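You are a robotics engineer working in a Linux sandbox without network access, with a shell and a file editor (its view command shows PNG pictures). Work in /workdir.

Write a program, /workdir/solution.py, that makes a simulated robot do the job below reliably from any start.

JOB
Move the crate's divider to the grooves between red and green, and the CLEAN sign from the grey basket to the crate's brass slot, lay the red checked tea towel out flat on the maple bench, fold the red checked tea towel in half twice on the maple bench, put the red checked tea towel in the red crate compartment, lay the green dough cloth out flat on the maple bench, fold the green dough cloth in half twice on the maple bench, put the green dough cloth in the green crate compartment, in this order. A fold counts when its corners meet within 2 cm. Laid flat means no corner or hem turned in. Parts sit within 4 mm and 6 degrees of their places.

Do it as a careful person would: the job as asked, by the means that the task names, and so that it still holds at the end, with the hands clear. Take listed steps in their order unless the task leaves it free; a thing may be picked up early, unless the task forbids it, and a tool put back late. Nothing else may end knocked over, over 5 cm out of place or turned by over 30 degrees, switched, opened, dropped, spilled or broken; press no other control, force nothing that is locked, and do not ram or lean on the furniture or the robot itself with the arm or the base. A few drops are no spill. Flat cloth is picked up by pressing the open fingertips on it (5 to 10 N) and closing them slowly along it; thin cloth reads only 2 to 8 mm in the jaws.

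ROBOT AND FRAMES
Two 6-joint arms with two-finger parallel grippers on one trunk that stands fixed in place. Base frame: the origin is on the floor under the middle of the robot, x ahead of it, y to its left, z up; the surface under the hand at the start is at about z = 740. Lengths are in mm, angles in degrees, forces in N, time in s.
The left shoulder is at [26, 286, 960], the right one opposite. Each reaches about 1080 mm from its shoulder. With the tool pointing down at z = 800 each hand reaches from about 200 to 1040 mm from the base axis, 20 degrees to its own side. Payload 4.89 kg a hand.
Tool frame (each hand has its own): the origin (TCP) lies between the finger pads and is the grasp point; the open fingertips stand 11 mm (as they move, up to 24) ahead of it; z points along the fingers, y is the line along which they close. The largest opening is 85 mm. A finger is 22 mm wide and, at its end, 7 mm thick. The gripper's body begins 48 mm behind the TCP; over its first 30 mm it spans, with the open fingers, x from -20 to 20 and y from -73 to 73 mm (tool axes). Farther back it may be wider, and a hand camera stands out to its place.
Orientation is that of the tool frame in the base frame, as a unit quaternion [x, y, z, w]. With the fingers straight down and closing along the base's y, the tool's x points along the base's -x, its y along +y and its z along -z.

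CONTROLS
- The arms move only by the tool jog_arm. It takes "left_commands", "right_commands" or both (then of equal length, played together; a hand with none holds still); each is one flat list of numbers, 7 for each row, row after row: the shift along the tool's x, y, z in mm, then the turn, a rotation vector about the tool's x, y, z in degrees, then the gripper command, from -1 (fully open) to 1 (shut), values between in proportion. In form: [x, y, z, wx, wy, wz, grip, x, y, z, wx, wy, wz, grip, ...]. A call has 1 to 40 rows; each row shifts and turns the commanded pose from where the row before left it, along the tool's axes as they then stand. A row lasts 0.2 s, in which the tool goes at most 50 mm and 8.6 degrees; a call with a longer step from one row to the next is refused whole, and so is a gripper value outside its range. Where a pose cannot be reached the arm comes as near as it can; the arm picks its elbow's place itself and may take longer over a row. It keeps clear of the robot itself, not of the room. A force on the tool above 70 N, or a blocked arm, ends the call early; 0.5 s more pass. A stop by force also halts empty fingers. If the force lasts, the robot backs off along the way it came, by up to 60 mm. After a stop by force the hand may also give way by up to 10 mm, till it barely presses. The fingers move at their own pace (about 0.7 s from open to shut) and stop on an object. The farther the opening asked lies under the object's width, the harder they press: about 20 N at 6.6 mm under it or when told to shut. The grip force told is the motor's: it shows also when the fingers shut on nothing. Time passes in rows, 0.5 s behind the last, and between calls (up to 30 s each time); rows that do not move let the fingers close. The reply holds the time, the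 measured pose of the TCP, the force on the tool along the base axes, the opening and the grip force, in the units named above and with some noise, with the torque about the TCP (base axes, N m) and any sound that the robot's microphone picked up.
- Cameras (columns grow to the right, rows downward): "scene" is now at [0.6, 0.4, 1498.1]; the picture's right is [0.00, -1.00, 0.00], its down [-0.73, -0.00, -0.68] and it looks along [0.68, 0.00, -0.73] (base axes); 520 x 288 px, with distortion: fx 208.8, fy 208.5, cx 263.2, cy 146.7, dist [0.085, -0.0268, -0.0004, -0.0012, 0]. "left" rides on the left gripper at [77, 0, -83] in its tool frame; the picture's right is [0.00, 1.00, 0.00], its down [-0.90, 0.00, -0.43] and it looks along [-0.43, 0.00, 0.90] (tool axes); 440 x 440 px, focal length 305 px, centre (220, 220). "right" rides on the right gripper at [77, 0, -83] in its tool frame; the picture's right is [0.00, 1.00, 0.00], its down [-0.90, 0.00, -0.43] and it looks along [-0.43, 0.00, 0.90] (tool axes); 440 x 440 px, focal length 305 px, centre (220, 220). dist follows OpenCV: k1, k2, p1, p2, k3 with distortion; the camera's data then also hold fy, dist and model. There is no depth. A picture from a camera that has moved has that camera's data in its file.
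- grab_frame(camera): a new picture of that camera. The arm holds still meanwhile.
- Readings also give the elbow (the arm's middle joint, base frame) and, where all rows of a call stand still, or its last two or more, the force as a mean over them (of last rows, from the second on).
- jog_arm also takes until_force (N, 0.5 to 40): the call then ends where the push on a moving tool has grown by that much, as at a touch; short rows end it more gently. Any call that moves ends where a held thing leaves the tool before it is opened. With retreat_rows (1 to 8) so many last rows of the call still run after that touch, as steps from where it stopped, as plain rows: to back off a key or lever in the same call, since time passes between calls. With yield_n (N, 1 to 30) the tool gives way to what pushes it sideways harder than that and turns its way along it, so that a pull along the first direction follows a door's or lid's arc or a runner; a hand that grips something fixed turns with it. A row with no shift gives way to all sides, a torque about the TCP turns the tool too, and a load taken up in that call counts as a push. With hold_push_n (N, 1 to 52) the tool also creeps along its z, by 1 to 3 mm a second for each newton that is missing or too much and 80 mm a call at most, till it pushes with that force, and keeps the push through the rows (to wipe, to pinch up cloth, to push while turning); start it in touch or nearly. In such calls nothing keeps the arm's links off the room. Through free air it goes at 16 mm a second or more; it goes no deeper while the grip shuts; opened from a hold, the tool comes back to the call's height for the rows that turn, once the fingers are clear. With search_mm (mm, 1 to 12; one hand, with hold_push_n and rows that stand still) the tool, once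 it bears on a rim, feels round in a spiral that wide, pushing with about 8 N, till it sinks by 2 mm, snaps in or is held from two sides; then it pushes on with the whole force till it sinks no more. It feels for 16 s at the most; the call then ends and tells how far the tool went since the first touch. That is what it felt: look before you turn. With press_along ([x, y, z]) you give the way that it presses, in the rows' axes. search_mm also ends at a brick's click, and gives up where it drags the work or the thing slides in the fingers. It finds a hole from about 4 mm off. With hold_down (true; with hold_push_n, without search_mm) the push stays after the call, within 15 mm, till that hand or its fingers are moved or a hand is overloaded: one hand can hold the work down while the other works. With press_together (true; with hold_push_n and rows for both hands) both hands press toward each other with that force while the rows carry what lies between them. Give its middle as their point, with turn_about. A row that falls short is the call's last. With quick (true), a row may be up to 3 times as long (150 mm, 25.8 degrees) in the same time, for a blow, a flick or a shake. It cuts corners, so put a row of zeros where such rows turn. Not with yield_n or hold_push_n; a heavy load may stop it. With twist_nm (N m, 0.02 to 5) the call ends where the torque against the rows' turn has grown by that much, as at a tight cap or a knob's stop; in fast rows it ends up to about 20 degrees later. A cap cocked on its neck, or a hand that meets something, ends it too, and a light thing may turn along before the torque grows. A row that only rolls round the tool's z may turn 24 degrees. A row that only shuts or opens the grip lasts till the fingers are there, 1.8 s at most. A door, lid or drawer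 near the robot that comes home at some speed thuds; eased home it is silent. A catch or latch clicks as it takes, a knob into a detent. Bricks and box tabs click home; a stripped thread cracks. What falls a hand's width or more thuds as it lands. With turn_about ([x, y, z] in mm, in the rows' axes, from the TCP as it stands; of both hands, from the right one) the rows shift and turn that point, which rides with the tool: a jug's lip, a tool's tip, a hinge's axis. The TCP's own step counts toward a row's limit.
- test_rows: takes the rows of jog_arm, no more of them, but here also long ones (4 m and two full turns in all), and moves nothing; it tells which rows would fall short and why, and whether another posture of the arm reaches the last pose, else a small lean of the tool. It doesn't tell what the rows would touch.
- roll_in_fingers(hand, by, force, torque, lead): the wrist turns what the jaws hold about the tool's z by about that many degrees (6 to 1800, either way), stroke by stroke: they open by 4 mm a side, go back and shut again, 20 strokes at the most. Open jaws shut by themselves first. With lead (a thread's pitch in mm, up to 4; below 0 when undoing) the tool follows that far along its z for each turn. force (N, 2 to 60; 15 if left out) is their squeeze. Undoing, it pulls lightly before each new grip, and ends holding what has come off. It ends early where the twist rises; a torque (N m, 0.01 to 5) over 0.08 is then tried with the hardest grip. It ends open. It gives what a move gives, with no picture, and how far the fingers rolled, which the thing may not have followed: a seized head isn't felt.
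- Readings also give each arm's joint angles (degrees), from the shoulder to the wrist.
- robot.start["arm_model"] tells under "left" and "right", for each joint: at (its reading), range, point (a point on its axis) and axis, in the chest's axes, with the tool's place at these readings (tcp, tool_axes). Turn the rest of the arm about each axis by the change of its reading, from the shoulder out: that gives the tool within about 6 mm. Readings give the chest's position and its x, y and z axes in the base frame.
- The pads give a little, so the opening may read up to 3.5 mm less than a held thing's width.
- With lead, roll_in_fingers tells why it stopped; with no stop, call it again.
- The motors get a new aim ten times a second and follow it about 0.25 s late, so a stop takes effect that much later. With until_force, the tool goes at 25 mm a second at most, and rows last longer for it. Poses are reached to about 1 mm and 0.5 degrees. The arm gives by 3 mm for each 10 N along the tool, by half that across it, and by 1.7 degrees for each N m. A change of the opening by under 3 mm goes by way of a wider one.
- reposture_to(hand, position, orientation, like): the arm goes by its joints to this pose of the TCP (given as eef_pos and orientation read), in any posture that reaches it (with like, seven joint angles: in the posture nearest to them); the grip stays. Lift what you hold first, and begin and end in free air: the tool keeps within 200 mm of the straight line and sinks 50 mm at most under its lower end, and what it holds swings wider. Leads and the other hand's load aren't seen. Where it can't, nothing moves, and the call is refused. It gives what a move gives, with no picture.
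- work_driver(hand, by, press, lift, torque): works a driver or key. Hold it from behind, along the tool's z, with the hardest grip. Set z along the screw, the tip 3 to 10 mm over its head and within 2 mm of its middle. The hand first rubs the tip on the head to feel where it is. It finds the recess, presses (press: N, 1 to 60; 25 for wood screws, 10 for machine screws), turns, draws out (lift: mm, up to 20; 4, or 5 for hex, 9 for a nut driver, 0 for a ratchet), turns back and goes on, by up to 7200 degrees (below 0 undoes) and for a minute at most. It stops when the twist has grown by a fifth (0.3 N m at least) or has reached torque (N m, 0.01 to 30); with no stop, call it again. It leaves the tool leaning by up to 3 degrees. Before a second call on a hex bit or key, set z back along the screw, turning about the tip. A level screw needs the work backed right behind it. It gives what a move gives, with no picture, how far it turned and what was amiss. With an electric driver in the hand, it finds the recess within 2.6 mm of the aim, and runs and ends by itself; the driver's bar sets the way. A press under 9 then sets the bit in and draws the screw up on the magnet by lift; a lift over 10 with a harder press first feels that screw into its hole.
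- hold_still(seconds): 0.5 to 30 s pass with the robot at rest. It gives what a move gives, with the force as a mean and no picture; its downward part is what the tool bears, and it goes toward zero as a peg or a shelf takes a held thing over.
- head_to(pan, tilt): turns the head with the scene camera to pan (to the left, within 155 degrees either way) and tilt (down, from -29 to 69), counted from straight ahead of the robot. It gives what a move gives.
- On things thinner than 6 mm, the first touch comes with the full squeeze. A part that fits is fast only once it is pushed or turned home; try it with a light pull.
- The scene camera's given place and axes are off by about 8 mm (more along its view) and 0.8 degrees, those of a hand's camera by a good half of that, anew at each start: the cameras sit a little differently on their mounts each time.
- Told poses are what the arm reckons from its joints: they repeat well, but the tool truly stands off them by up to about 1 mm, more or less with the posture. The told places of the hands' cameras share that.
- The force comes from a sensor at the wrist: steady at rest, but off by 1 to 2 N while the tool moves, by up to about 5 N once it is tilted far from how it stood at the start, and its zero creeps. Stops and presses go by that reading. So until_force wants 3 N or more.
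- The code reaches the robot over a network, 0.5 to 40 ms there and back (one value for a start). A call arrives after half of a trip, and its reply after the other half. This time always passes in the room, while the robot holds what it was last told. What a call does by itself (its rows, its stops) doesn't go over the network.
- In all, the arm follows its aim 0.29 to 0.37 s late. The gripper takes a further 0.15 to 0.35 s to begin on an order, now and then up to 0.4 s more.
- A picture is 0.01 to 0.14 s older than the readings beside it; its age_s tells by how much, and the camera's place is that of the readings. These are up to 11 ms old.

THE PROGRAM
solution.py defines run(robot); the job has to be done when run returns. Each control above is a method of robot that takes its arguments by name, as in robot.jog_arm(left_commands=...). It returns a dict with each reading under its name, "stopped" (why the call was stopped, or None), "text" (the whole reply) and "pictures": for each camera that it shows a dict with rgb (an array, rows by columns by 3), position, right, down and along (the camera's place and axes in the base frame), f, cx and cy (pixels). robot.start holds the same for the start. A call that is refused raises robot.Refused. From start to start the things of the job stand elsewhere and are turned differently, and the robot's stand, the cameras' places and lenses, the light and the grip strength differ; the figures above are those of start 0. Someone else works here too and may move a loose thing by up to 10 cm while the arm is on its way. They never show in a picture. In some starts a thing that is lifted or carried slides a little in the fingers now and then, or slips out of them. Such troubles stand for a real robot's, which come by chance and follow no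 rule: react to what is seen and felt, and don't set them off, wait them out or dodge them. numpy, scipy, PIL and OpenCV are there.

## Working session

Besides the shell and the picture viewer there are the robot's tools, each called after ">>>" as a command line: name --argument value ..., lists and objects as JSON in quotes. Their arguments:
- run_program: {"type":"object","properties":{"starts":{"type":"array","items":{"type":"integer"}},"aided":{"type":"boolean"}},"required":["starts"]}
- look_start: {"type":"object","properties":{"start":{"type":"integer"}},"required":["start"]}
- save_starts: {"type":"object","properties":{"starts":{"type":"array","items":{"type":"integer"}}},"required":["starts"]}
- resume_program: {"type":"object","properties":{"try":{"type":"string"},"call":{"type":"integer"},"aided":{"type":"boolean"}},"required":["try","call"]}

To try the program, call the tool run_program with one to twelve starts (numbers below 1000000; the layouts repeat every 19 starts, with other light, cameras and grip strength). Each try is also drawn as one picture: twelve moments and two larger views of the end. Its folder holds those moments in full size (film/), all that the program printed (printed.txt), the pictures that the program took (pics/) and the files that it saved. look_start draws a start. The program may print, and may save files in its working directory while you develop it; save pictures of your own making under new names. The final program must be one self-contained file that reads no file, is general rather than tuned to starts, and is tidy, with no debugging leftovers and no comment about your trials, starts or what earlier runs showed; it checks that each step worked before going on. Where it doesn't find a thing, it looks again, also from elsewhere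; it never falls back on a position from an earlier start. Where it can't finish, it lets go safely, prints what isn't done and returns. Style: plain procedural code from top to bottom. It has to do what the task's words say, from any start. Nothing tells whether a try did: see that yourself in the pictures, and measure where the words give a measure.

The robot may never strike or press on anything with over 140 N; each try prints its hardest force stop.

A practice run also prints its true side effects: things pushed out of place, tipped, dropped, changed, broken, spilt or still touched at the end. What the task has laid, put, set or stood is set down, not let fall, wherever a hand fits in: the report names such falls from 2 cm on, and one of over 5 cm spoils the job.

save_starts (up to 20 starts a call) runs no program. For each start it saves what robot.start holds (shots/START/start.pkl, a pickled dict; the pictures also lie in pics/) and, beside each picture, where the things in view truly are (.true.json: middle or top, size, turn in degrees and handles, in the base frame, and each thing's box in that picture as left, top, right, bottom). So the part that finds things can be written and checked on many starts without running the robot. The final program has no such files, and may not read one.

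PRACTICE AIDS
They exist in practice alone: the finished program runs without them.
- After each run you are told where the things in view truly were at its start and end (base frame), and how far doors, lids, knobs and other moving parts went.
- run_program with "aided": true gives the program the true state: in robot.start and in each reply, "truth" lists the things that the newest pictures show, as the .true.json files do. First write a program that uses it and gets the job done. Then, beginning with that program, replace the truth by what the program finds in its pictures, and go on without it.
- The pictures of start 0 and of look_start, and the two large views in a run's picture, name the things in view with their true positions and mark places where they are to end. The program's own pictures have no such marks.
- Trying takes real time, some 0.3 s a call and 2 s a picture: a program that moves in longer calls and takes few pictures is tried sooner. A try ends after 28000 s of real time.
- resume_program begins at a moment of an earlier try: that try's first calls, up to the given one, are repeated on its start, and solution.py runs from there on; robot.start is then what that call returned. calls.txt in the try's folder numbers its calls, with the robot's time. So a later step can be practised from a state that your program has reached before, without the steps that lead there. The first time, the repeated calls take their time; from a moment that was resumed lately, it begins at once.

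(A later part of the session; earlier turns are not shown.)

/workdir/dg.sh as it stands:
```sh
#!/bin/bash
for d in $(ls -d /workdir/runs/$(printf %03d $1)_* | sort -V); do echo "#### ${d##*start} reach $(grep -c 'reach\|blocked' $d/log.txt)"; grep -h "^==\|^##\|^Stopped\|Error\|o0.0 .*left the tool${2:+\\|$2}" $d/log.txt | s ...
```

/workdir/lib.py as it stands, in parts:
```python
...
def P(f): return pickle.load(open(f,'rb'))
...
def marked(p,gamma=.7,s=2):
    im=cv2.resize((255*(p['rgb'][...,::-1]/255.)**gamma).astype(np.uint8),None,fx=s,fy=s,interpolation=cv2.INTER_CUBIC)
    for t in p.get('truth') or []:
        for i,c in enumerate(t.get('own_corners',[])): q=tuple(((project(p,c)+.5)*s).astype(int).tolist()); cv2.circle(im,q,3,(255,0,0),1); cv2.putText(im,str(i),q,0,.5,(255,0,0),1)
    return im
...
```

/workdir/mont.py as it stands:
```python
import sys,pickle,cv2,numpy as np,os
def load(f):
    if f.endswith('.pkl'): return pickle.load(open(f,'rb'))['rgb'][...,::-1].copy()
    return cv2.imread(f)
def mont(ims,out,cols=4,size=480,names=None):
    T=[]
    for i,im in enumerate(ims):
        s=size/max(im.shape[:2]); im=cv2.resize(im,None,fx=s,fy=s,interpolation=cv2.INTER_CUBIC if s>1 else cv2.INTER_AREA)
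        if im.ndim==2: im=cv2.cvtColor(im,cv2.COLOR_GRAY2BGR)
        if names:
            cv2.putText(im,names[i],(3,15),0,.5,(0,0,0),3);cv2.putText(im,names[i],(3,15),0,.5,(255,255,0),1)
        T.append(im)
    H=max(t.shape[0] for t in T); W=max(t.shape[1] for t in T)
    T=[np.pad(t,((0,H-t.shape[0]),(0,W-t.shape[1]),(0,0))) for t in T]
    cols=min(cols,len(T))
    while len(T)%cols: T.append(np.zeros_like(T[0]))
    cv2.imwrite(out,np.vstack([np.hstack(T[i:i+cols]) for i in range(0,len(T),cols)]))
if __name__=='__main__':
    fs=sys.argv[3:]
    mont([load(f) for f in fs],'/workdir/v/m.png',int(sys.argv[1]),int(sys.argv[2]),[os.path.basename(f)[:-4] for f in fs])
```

>>> run_program --starts '[64,67,68,70,71,72,73,74]' --aided true

```text
start 64: the program ran to its end; ended at 74 s after 52 calls; force stops 0; side effects: none; picture: runs/052_start64/film.png
truly, at the start (base frame, mm): linen crate middle [923.0, -213.0, 765.0], turned 121.0 degrees; crate divider middle [780.0, -300.0, 779.0], turned 121.0 degrees; clean sign middle [485.0, 515.0, 781.0], turned -100.0 degrees; red checked tea towel middle [762.0, 464.0, 759.0], its own corners [[879.0, 553.0, 746.0], [687.0, 591.0, 768.0], [672.0, 371.0, 747.0], [828.0, 343.0, 749.0]], 33% lying open; maple bench top [860.0, 140.0, 740.0], turned 90.0 degrees; red crate compartment top [839.0, -264.0, 746.0], turned 121.0 degrees; green dough cloth middle [593.0, 497.0, 758.0], its own corners [[684.0, 564.0, 766.0], [517.0, 607.0, 753.0], [484.0, 416.0, 745.0], [667.0, 385.0, 745.0]], 46% lying open; green crate compartment top [1008.0, -162.0, 746.0], turned 121.0 degrees; grey wash basket middle [675.0, 480.0, 767.0], turned -100.0 degrees
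truly, at the end (base frame, mm): linen crate middle [696.0, -408.0, 765.0], turned 90.0 degrees; crate divider middle [702.0, -406.0, 779.0], turned 91.0 degrees; clean sign middle [485.0, 515.0, 781.0], turned -100.0 degrees; red checked tea towel middle [762.0, 464.0, 759.0], its own corners [[879.0, 553.0, 746.0], [687.0, 591.0, 768.0], [672.0, 371.0, 747.0], [828.0, 343.0, 749.0]], 33% lying open; maple bench top [860.0, 140.0, 740.0], turned 90.0 degrees; red crate compartment top [597.0, -409.0, 746.0], turned 90.0 degrees; green dough cloth middle [593.0, 497.0, 758.0], its own corners [[684.0, 564.0, 766.0], [517.0, 607.0, 753.0], [484.0, 416.0, 745.0], [667.0, 385.0, 745.0]], 46% lying open; green crate compartment top [795.0, -407.0, 746.0], turned 90.0 degrees; grey wash basket middle [675.0, 480.0, 767.0], turned -100.0 degrees

start 67: the program ran to its end; ended at 159 s after 97 calls; force stops 0; side effects: none; picture: runs/052_start67/film.png
truly, at the start (base frame, mm): linen crate middle [685.0, -289.0, 765.0], turned 82.0 degrees; crate divider middle [519.0, -266.0, 779.0], turned 82.0 degrees; clean sign middle [431.0, 454.0, 781.0], turned -96.0 degrees; red checked tea towel middle [710.0, 423.0, 759.0], its own corners [[820.0, 520.0, 746.0], [626.0, 544.0, 768.0], [628.0, 323.0, 747.0], [785.0, 307.0, 749.0]], 32% lying open; maple bench top [810.0, 140.0, 740.0], turned 90.0 degrees; red crate compartment top [587.0, -275.0, 746.0], turned 82.0 degrees; green dough cloth middle [539.0, 443.0, 758.0], its own corners [[623.0, 516.0, 769.0], [456.0, 548.0, 753.0], [437.0, 355.0, 745.0], [622.0, 337.0, 745.0]], 47% lying open; green crate compartment top [783.0, -303.0, 746.0], turned 82.0 degrees; grey wash basket middle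 [623.0, 433.0, 767.0], turned -96.0 degrees
truly, at the end (base frame, mm): linen crate middle [622.0, -390.0, 765.0], turned 89.0 degrees; crate divider middle [580.0, -389.0, 749.0], turned 89.0 degrees; clean sign middle [431.0, 454.0, 781.0], turned -96.0 degrees; red checked tea towel middle [710.0, 423.0, 759.0], its own corners [[820.0, 520.0, 746.0], [626.0, 544.0, 768.0], [628.0, 323.0, 747.0], [785.0, 307.0, 749.0]], 32% lying open; maple bench top [810.0, 140.0, 740.0], turned 90.0 degrees; red crate compartment top [523.0, -388.0, 746.0], turned 89.0 degrees; green dough cloth middle [539.0, 443.0, 758.0], its own corners [[623.0, 516.0, 769.0], [456.0, 548.0, 753.0], [437.0, 355.0, 745.0], [622.0, 337.0, 745.0]], 47% lying open; green crate compartment top [721.0, -392.0, 746.0], turned 89.0 degrees; grey wash basket middle [623.0, 433.0, 767.0], turned -96.0 degrees

start 68: the program ran to its end; ended at 520 s after 299 calls; force stops 0; side effects: none; picture: runs/052_start68/film.png
truly, at the start (base frame, mm): linen crate middle [943.0, -299.0, 765.0], turned -144.0 degrees; crate divider middle [1042.0, -434.0, 779.0], turned -144.0 degrees; clean sign middle [434.0, 453.0, 781.0], turned -100.0 degrees; red checked tea towel middle [710.0, 403.0, 759.0], its own corners [[827.0, 493.0, 746.0], [634.0, 530.0, 768.0], [622.0, 309.0, 747.0], [777.0, 283.0, 749.0]], 33% lying open; maple bench top [810.0, 90.0, 740.0], turned 90.0 degrees; red crate compartment top [1001.0, -379.0, 746.0], turned -144.0 degrees; green dough cloth middle [541.0, 435.0, 758.0], its own corners [[632.0, 502.0, 766.0], [465.0, 545.0, 753.0], [433.0, 353.0, 745.0], [616.0, 324.0, 745.0]], 46% lying open; green crate compartment top [884.0, -219.0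, 746.0], turned -144.0 degrees; grey wash basket middle [623.0, 419.0, 767.0], turned -100.0 degrees
truly, at the end (base frame, mm): linen crate middle [645.0, -458.0, 765.0], turned -91.0 degrees; crate divider middle [638.0, -460.0, 779.0], turned -91.0 degrees; clean sign middle [443.0, 140.0, 775.0], turned 174.0 degrees; red checked tea towel middle [732.0, 308.0, 759.0], its own corners [[832.0, 417.0, 746.0], [635.0, 419.0, 768.0], [662.0, 200.0, 747.0], [820.0, 201.0, 749.0]], 33% lying open; maple bench top [810.0, 90.0, 740.0], turned 90.0 degrees; red crate compartment top [744.0, -459.0, 746.0], turned -91.0 degrees; green dough cloth middle [560.0, 310.0, 758.0], its own corners [[638.0, 392.0, 766.0], [466.0, 404.0, 753.0], [467.0, 210.0, 745.0], [654.0, 213.0, 745.0]], 47% lying open; green crate compartment top [546.0, -457.0, 746.0], turned -91.0 degrees; grey wash basket middle [644.0, 308.0, 767.0], turned -90.0 degrees
truly, parts that move: second window handle turns from 0 (shut) to 90 (open) degrees: 0 at the start, 0 to 0 on the way, 0 at the end

start 70: the program ran to its end; ended at 410 s after 236 calls; force stops 0; side effects: none; picture: runs/052_start70/film.png
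truly, at the start (base frame, mm): linen crate middle [796.0, -393.0, 765.0], turned -151.0 degrees; crate divider middle [878.0, -540.0, 779.0], turned -151.0 degrees; clean sign middle [440.0, 290.0, 781.0], turned -79.0 degrees; red checked tea towel middle [716.0, 343.0, 759.0], its own corners [[793.0, 468.0, 746.0], [600.0, 434.0, 768.0], [667.0, 223.0, 747.0], [822.0, 254.0, 749.0]], 32% lying open; maple bench top [810.0, -10.0, 740.0], turned 90.0 degrees; red crate compartment top [844.0, -479.0, 746.0], turned -151.0 degrees; green dough cloth middle [547.0, 312.0, 758.0], its own corners [[607.0, 407.0, 767.0], [437.0, 387.0, 753.0], [475.0, 197.0, 745.0], [656.0, 235.0, 745.0]], 46% lying open; green crate compartment top [748.0, -306.0, 746.0], turned -151.0 degrees; grey wash basket middle [629.0, 326.0, 767.0], turned -79.0 degrees
truly, at the end (base frame, mm): linen crate middle [647.0, -455.0, 765.0], turned -92.0 degrees; crate divider middle [640.0, -456.0, 779.0], turned -92.0 degrees; clean sign middle [441.0, -229.0, 775.0], turned -122.0 degrees; red checked tea towel middle [739.0, 320.0, 759.0], its own corners [[837.0, 430.0, 746.0], [641.0, 430.0, 767.0], [670.0, 211.0, 747.0], [828.0, 214.0, 749.0]], 32% lying open; maple bench top [810.0, -10.0, 740.0], turned 90.0 degrees; red crate compartment top [745.0, -459.0, 746.0], turned -92.0 degrees; green dough cloth middle [567.0, 319.0, 758.0], its own corners [[643.0, 402.0, 767.0], [472.0, 413.0, 753.0], [476.0, 219.0, 745.0], [662.0, 224.0, 745.0]], 46% lying open; green crate compartment top [547.0, -451.0, 746.0], turned -92.0 degrees; grey wash basket middle [651.0, 319.0, 767.0], turned -89.0 degrees

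start 71: the program ran to its end; ended at 482 s after 274 calls; force stops 0; side effects: none; picture: runs/052_start71/film.png
truly, at the start (base frame, mm): linen crate middle [710.0, -444.0, 765.0], turned 124.0 degrees; crate divider middle [572.0, -538.0, 779.0], turned 124.0 degrees; clean sign middle [434.0, 292.0, 781.0], turned -84.0 degrees; red checked tea towel middle [714.0, 320.0, 759.0], its own corners [[801.0, 438.0, 746.0], [606.0, 421.0, 768.0], [654.0, 206.0, 747.0], [811.0, 223.0, 749.0]], 33% lying open; maple bench top [810.0, -10.0, 740.0], turned 90.0 degrees; red crate compartment top [629.0, -499.0, 746.0], turned 124.0 degrees; green dough cloth middle [542.0, 304.0, 758.0], its own corners [[610.0, 394.0, 767.0], [439.0, 389.0, 753.0], [460.0, 196.0, 745.0], [645.0, 218.0, 745.0]], 46% lying open; green crate compartment top [792.0, -387.0, 746.0], turned 124.0 degrees; grey wash basket middle [626.0, 312.0, 767.0], turned -84.0 degrees
truly, at the end (base frame, mm): linen crate middle [645.0, -425.0, 765.0], turned 93.0 degrees; crate divider middle [652.0, -425.0, 779.0], turned 93.0 degrees; clean sign middle [812.0, -415.0, 781.0], turned -93.0 degrees; red checked tea towel middle [739.0, 321.0, 759.0], its own corners [[838.0, 430.0, 746.0], [641.0, 431.0, 768.0], [670.0, 212.0, 747.0], [828.0, 214.0, 749.0]], 32% lying open; maple bench top [810.0, -10.0, 740.0], turned 90.0 degrees; red crate compartment top [547.0, -430.0, 746.0], turned 93.0 degrees; green dough cloth middle [567.0, 320.0, 758.0], its own corners [[643.0, 404.0, 767.0], [472.0, 414.0, 753.0], [475.0, 220.0, 745.0], [662.0, 225.0, 745.0]], 46% lying open; green crate compartment top [745.0, -419.0, 746.0], turned 93.0 degrees; grey wash basket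 middle [651.0, 320.0, 767.0], turned -89.0 degrees

start 72: the program ran to its end; ended at 416 s after 236 calls; force stops 0; side effects: none; picture: runs/052_start72/film.png
truly, at the start (base frame, mm): linen crate middle [879.0, -377.0, 765.0], turned 10.0 degrees; crate divider middle [850.0, -212.0, 779.0], turned 10.0 degrees; clean sign middle [531.0, 363.0, 781.0], turned -86.0 degrees; red checked tea towel middle [812.0, 384.0, 759.0], its own corners [[902.0, 500.0, 746.0], [707.0, 487.0, 768.0], [750.0, 271.0, 747.0], [907.0, 284.0, 749.0]], 32% lying open; maple bench top [910.0, 90.0, 740.0], turned 90.0 degrees; red crate compartment top [862.0, -280.0, 746.0], turned 10.0 degrees; green dough cloth middle [640.0, 372.0, 758.0], its own corners [[711.0, 460.0, 767.0], [539.0, 460.0, 753.0], [556.0, 266.0, 745.0], [741.0, 284.0, 745.0]], 46% lying open; green crate compartment top [896.0, -475.0, 746.0], turned 10.0 degrees; grey wash basket middle [724.0, 378.0, 767.0], turned -86.0 degrees
truly, at the end (base frame, mm): linen crate middle [735.0, -451.0, 765.0], turned 88.0 degrees; crate divider middle [742.0, -450.0, 779.0], turned 88.0 degrees; clean sign middle [884.0, -243.0, 775.0], turned 131.0 degrees; red checked tea towel middle [834.0, 257.0, 759.0], its own corners [[932.0, 366.0, 746.0], [736.0, 367.0, 768.0], [764.0, 148.0, 746.0], [922.0, 150.0, 749.0]], 33% lying open; maple bench top [910.0, 90.0, 740.0], turned 90.0 degrees; red crate compartment top [636.0, -447.0, 746.0], turned 88.0 degrees; green dough cloth middle [662.0, 257.0, 758.0], its own corners [[739.0, 341.0, 766.0], [567.0, 351.0, 753.0], [570.0, 157.0, 745.0], [756.0, 161.0, 745.0]], 47% lying open; green crate compartment top [834.0, -455.0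, 746.0], turned 88.0 degrees; grey wash basket middle [746.0, 257.0, 767.0], turned -90.0 degrees

start 73: the program ran to its end; ended at 149 s after 82 calls; force stops 0; side effects: none; picture: runs/052_start73/film.png
truly, at the start (base frame, mm): linen crate middle [502.0, -292.0, 765.0], turned -90.0 degrees; crate divider middle [670.0, -292.0, 779.0], turned -90.0 degrees; clean sign middle [331.0, 221.0, 781.0], turned -84.0 degrees; red checked tea towel middle [610.0, 250.0, 759.0], its own corners [[698.0, 368.0, 746.0], [503.0, 350.0, 768.0], [551.0, 135.0, 747.0], [708.0, 152.0, 749.0]], 32% lying open; maple bench top [710.0, -10.0, 740.0], turned 90.0 degrees; red crate compartment top [601.0, -292.0, 746.0], turned -90.0 degrees; green dough cloth middle [439.0, 233.0, 758.0], its own corners [[508.0, 323.0, 767.0], [336.0, 318.0, 753.0], [358.0, 125.0, 745.0], [542.0, 147.0, 745.0]], 47% lying open; green crate compartment top [403.0, -292.0, 746.0], turned -90.0 degrees; grey wash basket middle [523.0, 241.0, 767.0], turned -84.0 degrees
truly, at the end (base frame, mm): linen crate middle [588.0, -444.0, 765.0], turned -90.0 degrees; crate divider middle [581.0, -445.0, 779.0], turned -90.0 degrees; clean sign middle [331.0, 221.0, 781.0], turned -84.0 degrees; red checked tea towel middle [610.0, 250.0, 759.0], its own corners [[698.0, 368.0, 746.0], [503.0, 350.0, 768.0], [551.0, 135.0, 747.0], [708.0, 152.0, 749.0]], 32% lying open; maple bench top [710.0, -10.0, 740.0], turned 90.0 degrees; red crate compartment top [686.0, -445.0, 746.0], turned -90.0 degrees; green dough cloth middle [439.0, 233.0, 758.0], its own corners [[508.0, 323.0, 767.0], [336.0, 318.0, 753.0], [358.0, 125.0, 745.0], [542.0, 147.0, 745.0]], 47%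 lying open; green crate compartment top [488.0, -444.0, 746.0], turned -90.0 degrees; grey wash basket middle [523.0, 241.0, 767.0], turned -84.0 degrees

start 74: the program ran to its end; ended at 455 s after 254 calls; force stops 0; side effects: none; picture: runs/052_start74/film.png
truly, at the start (base frame, mm): linen crate middle [724.0, -281.0, 765.0], turned 57.0 degrees; crate divider middle [583.0, -190.0, 779.0], turned 57.0 degrees; clean sign middle [426.0, 359.0, 781.0], turned -93.0 degrees; red checked tea towel middle [707.0, 343.0, 759.0], its own corners [[812.0, 446.0, 746.0], [617.0, 459.0, 768.0], [630.0, 239.0, 747.0], [788.0, 232.0, 749.0]], 32% lying open; maple bench top [810.0, 90.0, 740.0], turned 90.0 degrees; red crate compartment top [641.0, -227.0, 746.0], turned 57.0 degrees; green dough cloth middle [535.0, 354.0, 758.0], its own corners [[617.0, 432.0, 766.0], [447.0, 454.0, 753.0], [438.0, 260.0, 745.0], [623.0, 253.0, 745.0]], 46% lying open; green crate compartment top [808.0, -335.0, 746.0], turned 57.0 degrees; grey wash basket middle [619.0, 348.0, 767.0], turned -93.0 degrees
truly, at the end (base frame, mm): linen crate middle [637.0, -433.0, 765.0], turned 89.0 degrees; crate divider middle [644.0, -432.0, 779.0], turned 89.0 degrees; clean sign middle [605.0, -228.0, 775.0], turned 156.0 degrees; red checked tea towel middle [742.0, 321.0, 759.0], its own corners [[841.0, 430.0, 746.0], [645.0, 431.0, 768.0], [673.0, 212.0, 747.0], [831.0, 214.0, 749.0]], 33% lying open; maple bench top [810.0, 90.0, 740.0], turned 90.0 degrees; red crate compartment top [538.0, -432.0, 746.0], turned 89.0 degrees; green dough cloth middle [570.0, 321.0, 758.0], its own corners [[648.0, 404.0, 766.0], [476.0, 416.0, 754.0], [478.0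, 221.0, 745.0], [665.0, 225.0, 745.0]], 47% lying open; green crate compartment top [736.0, -435.0, 746.0], turned 89.0 degrees; grey wash basket middle [654.0, 320.0, 767.0], turned -90.0 degrees
```

```bash
cd /workdir; for s in 64 67 73; do echo "#### $s"; sed -E 's/ F\[[^]]*\]//g; s/ g[0-9.]+//g; s/stopped in //; s/\(right hand\)//' runs/052_start$s/log.txt | tail -14 | cut -c1-130; done; echo '#### 70'; grep '^==' runs/052_start70/log.txt | head -32 | cut -c4-110
```

```text
#### 64
== ease_divider_in #34 True o 6.0 true (703,-406,779) 91.0 0
  #38 jog 9r 2s t=61 r [703.6, -407.0, 835.7] o0.0 row 9 : the force on the tool changed by as muc 
== is_seated #40 True o 0.0 true (702,-406,779) 91.0 0
## CRASH Traceback (most recent call last):
  File "solution.py", line 1541, in run
    try: f(robot)
         ~^^^^^^^
  File "solution.py", line 1608, in run
    move_divider()
    ~~~~~~~~~~~~^^
  File "solution.py", line 701, in move_divider
    raise RuntimeError("the divider does not go into the grooves")
RuntimeError: the divider does not go into the grooves

#### 67
  #74 jog 9r 4s t=132 r [539.5, -397.2, 798.2] o6.0 row 9 : the force on the tool changed by as muc 
  #79 jog 8r 3s t=141 r [629.4, -397.8, 924.5] o0.0 row 8 : the held thing left the tool; the comma 
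== is_seated #87 False o 0.0 true (580,-389,749) 89.0 90
## CRASH Traceback (most recent call last):
  File "solution.py", line 1541, in run
    try: f(robot)
         ~^^^^^^^
  File "solution.py", line 1608, in run
    move_divider()
    ~~~~~~~~~~~~^^
  File "solution.py", line 701, in move_divider
    raise RuntimeError("the divider does not go into the grooves")
RuntimeError: the divider does not go into the grooves

#### 73
== ease_divider_in #34 True o 5.9 true (581,-445,779) -90.0 0
  #38 jog 10r 2s t=64 r [579.1, -443.0, 835.7] o0.0 row 10 : the force on the tool changed by as mu 
== is_seated #40 True o 0.0 true (581,-445,779) -90.0 0
## CRASH Traceback (most recent call last):
  File "solution.py", line 1541, in run
    try: f(robot)
         ~^^^^^^^
  File "solution.py", line 1608, in run
    move_divider()
    ~~~~~~~~~~~~^^
  File "solution.py", line 701, in move_divider
    raise RuntimeError("the divider does not go into the grooves")
RuntimeError: the divider does not go into the grooves

#### 70
ease_divider_in #34 True o 5.9 true (641,-445,779) -91.0 0
is_seated #40 True o 0.0 true (641,-445,779) -91.0 0
ease_divider_in #59 True o 5.9 true (640,-456,779) -92.0 0
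is_seated #65 True o 0.0 true (640,-456,779) -92.0 0
take_standing_sign #79 True o 4.1 true (459,317,781) -89.0 0
DROP bench
find_lying_sign #94 None o 85.3 true (441,-229,775) -122.0 0
take_standing_sign #102 False o 85.3 true (441,-229,775) -122.0 0
take_standing_sign #105 False o 85.3 true (441,-229,775) -122.0 0
find_lying_sign #117 None o 85.3 true (441,-229,775) -122.0 0
take_standing_sign #125 False o 85.3 true (441,-229,775) -122.0 0
take_standing_sign #128 False o 85.3 true (441,-229,775) -122.0 0
find_lying_sign #140 None o 85.3 true (441,-229,775) -122.0 0
take_standing_sign #148 False o 85.3 true (441,-229,775) -122.0 0
take_standing_sign #151 False o 85.3 true (441,-229,775) -122.0 0
find_lying_sign #163 None o 85.3 true (441,-229,775) -122.0 0
take_standing_sign #171 False o 85.3 true (441,-229,775) -122.0 0
take_standing_sign #174 False o 85.3 true (441,-229,775) -122.0 0
find_lying_sign #186 None o 85.3 true (441,-229,775) -122.0 0
take_standing_sign #194 False o 85.3 true (441,-229,775) -122.0 0
take_standing_sign #197 False o 85.3 true (441,-229,775) -122.0 0
find_lying_sign #209 None o 85.3 true (441,-229,775) -122.0 0
take_standing_sign #217 False o 85.3 true (441,-229,775) -122.0 0
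take_standing_sign #220 False o 85.3 true (441,-229,775) -122.0 0
find_lying_sign #232 None o 85.3 true (441,-229,775) -122.0 0
```

```bash
cd /workdir && grep '^==' runs/052_start71/log.txt | sed -n '5,60p' | cut -c4-100; python3 - <<'E'
exec(open('/workdir/lib.py').read())
ims=[];names=[]
for s,n in [(64,41),(73,41),(67,88),(70,83),(74,83),(72,85),(68,87),(68,83)]:
    f=[f for f in sorted(glob.glob('runs/052_start%d/p*right.pkl'%s)) if int(f[-13:-10])>=n and 'look' in P(f)['who']][0]
    ims.append(marked(P(f),.8)); names.append(f[9:-10])
mont(ims,'v/m.png',4,420,names)
E
```

```text
is_seated #92 True o 0.0 true (652,-425,779) 93.0 0
take_standing_sign #106 True o 4.0 true (458,318,781) -89.0 0
DROP bench
find_lying_sign #113 [655.  -1.  59.] o 84.8 true (655,0,742) 149.0 90
take_lying_sign #118 True o 60.0 true (656,-1,742) 149.0 90
find_lying_sign #125 [ 519. -160.   29.] o 85.1 true (519,-160,742) 119.0 90
take_lying_sign #129 True o 60.0 true (519,-161,742) 119.0 90
raise_sign #133 True o 76.0 true (519,-161,775) 119.0 0
take_standing_sign #140 True o 4.0 true (518,-161,775) 119.0 0
DROP crate
find_lying_sign #155 None o 85.1 true (812,-415,781) -93.0 0
take_standing_sign #163 False o 85.1 true (812,-415,781) -93.0 0
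take_standing_sign #166 False o 85.1 true (812,-415,781) -93.0 0
find_lying_sign #178 None o 85.1 true (812,-415,781) -93.0 0
take_standing_sign #186 False o 85.1 true (812,-415,781) -93.0 0
take_standing_sign #189 False o 85.1 true (812,-415,781) -93.0 0
find_lying_sign #201 None o 85.1 true (812,-415,781) -93.0 0
take_standing_sign #209 False o 85.1 true (812,-415,781) -93.0 0
take_standing_sign #212 False o 85.1 true (812,-415,781) -93.0 0
find_lying_sign #224 None o 85.1 true (812,-415,781) -93.0 0
take_standing_sign #232 False o 85.1 true (812,-415,781) -93.0 0
take_standing_sign #235 False o 85.1 true (812,-415,781) -93.0 0
find_lying_sign #247 None o 85.1 true (812,-415,781) -93.0 0
take_standing_sign #255 False o 85.1 true (812,-415,781) -93.0 0
take_standing_sign #258 False o 85.1 true (812,-415,781) -93.0 0
find_lying_sign #270 None o 85.1 true (812,-415,781) -93.0 0
```

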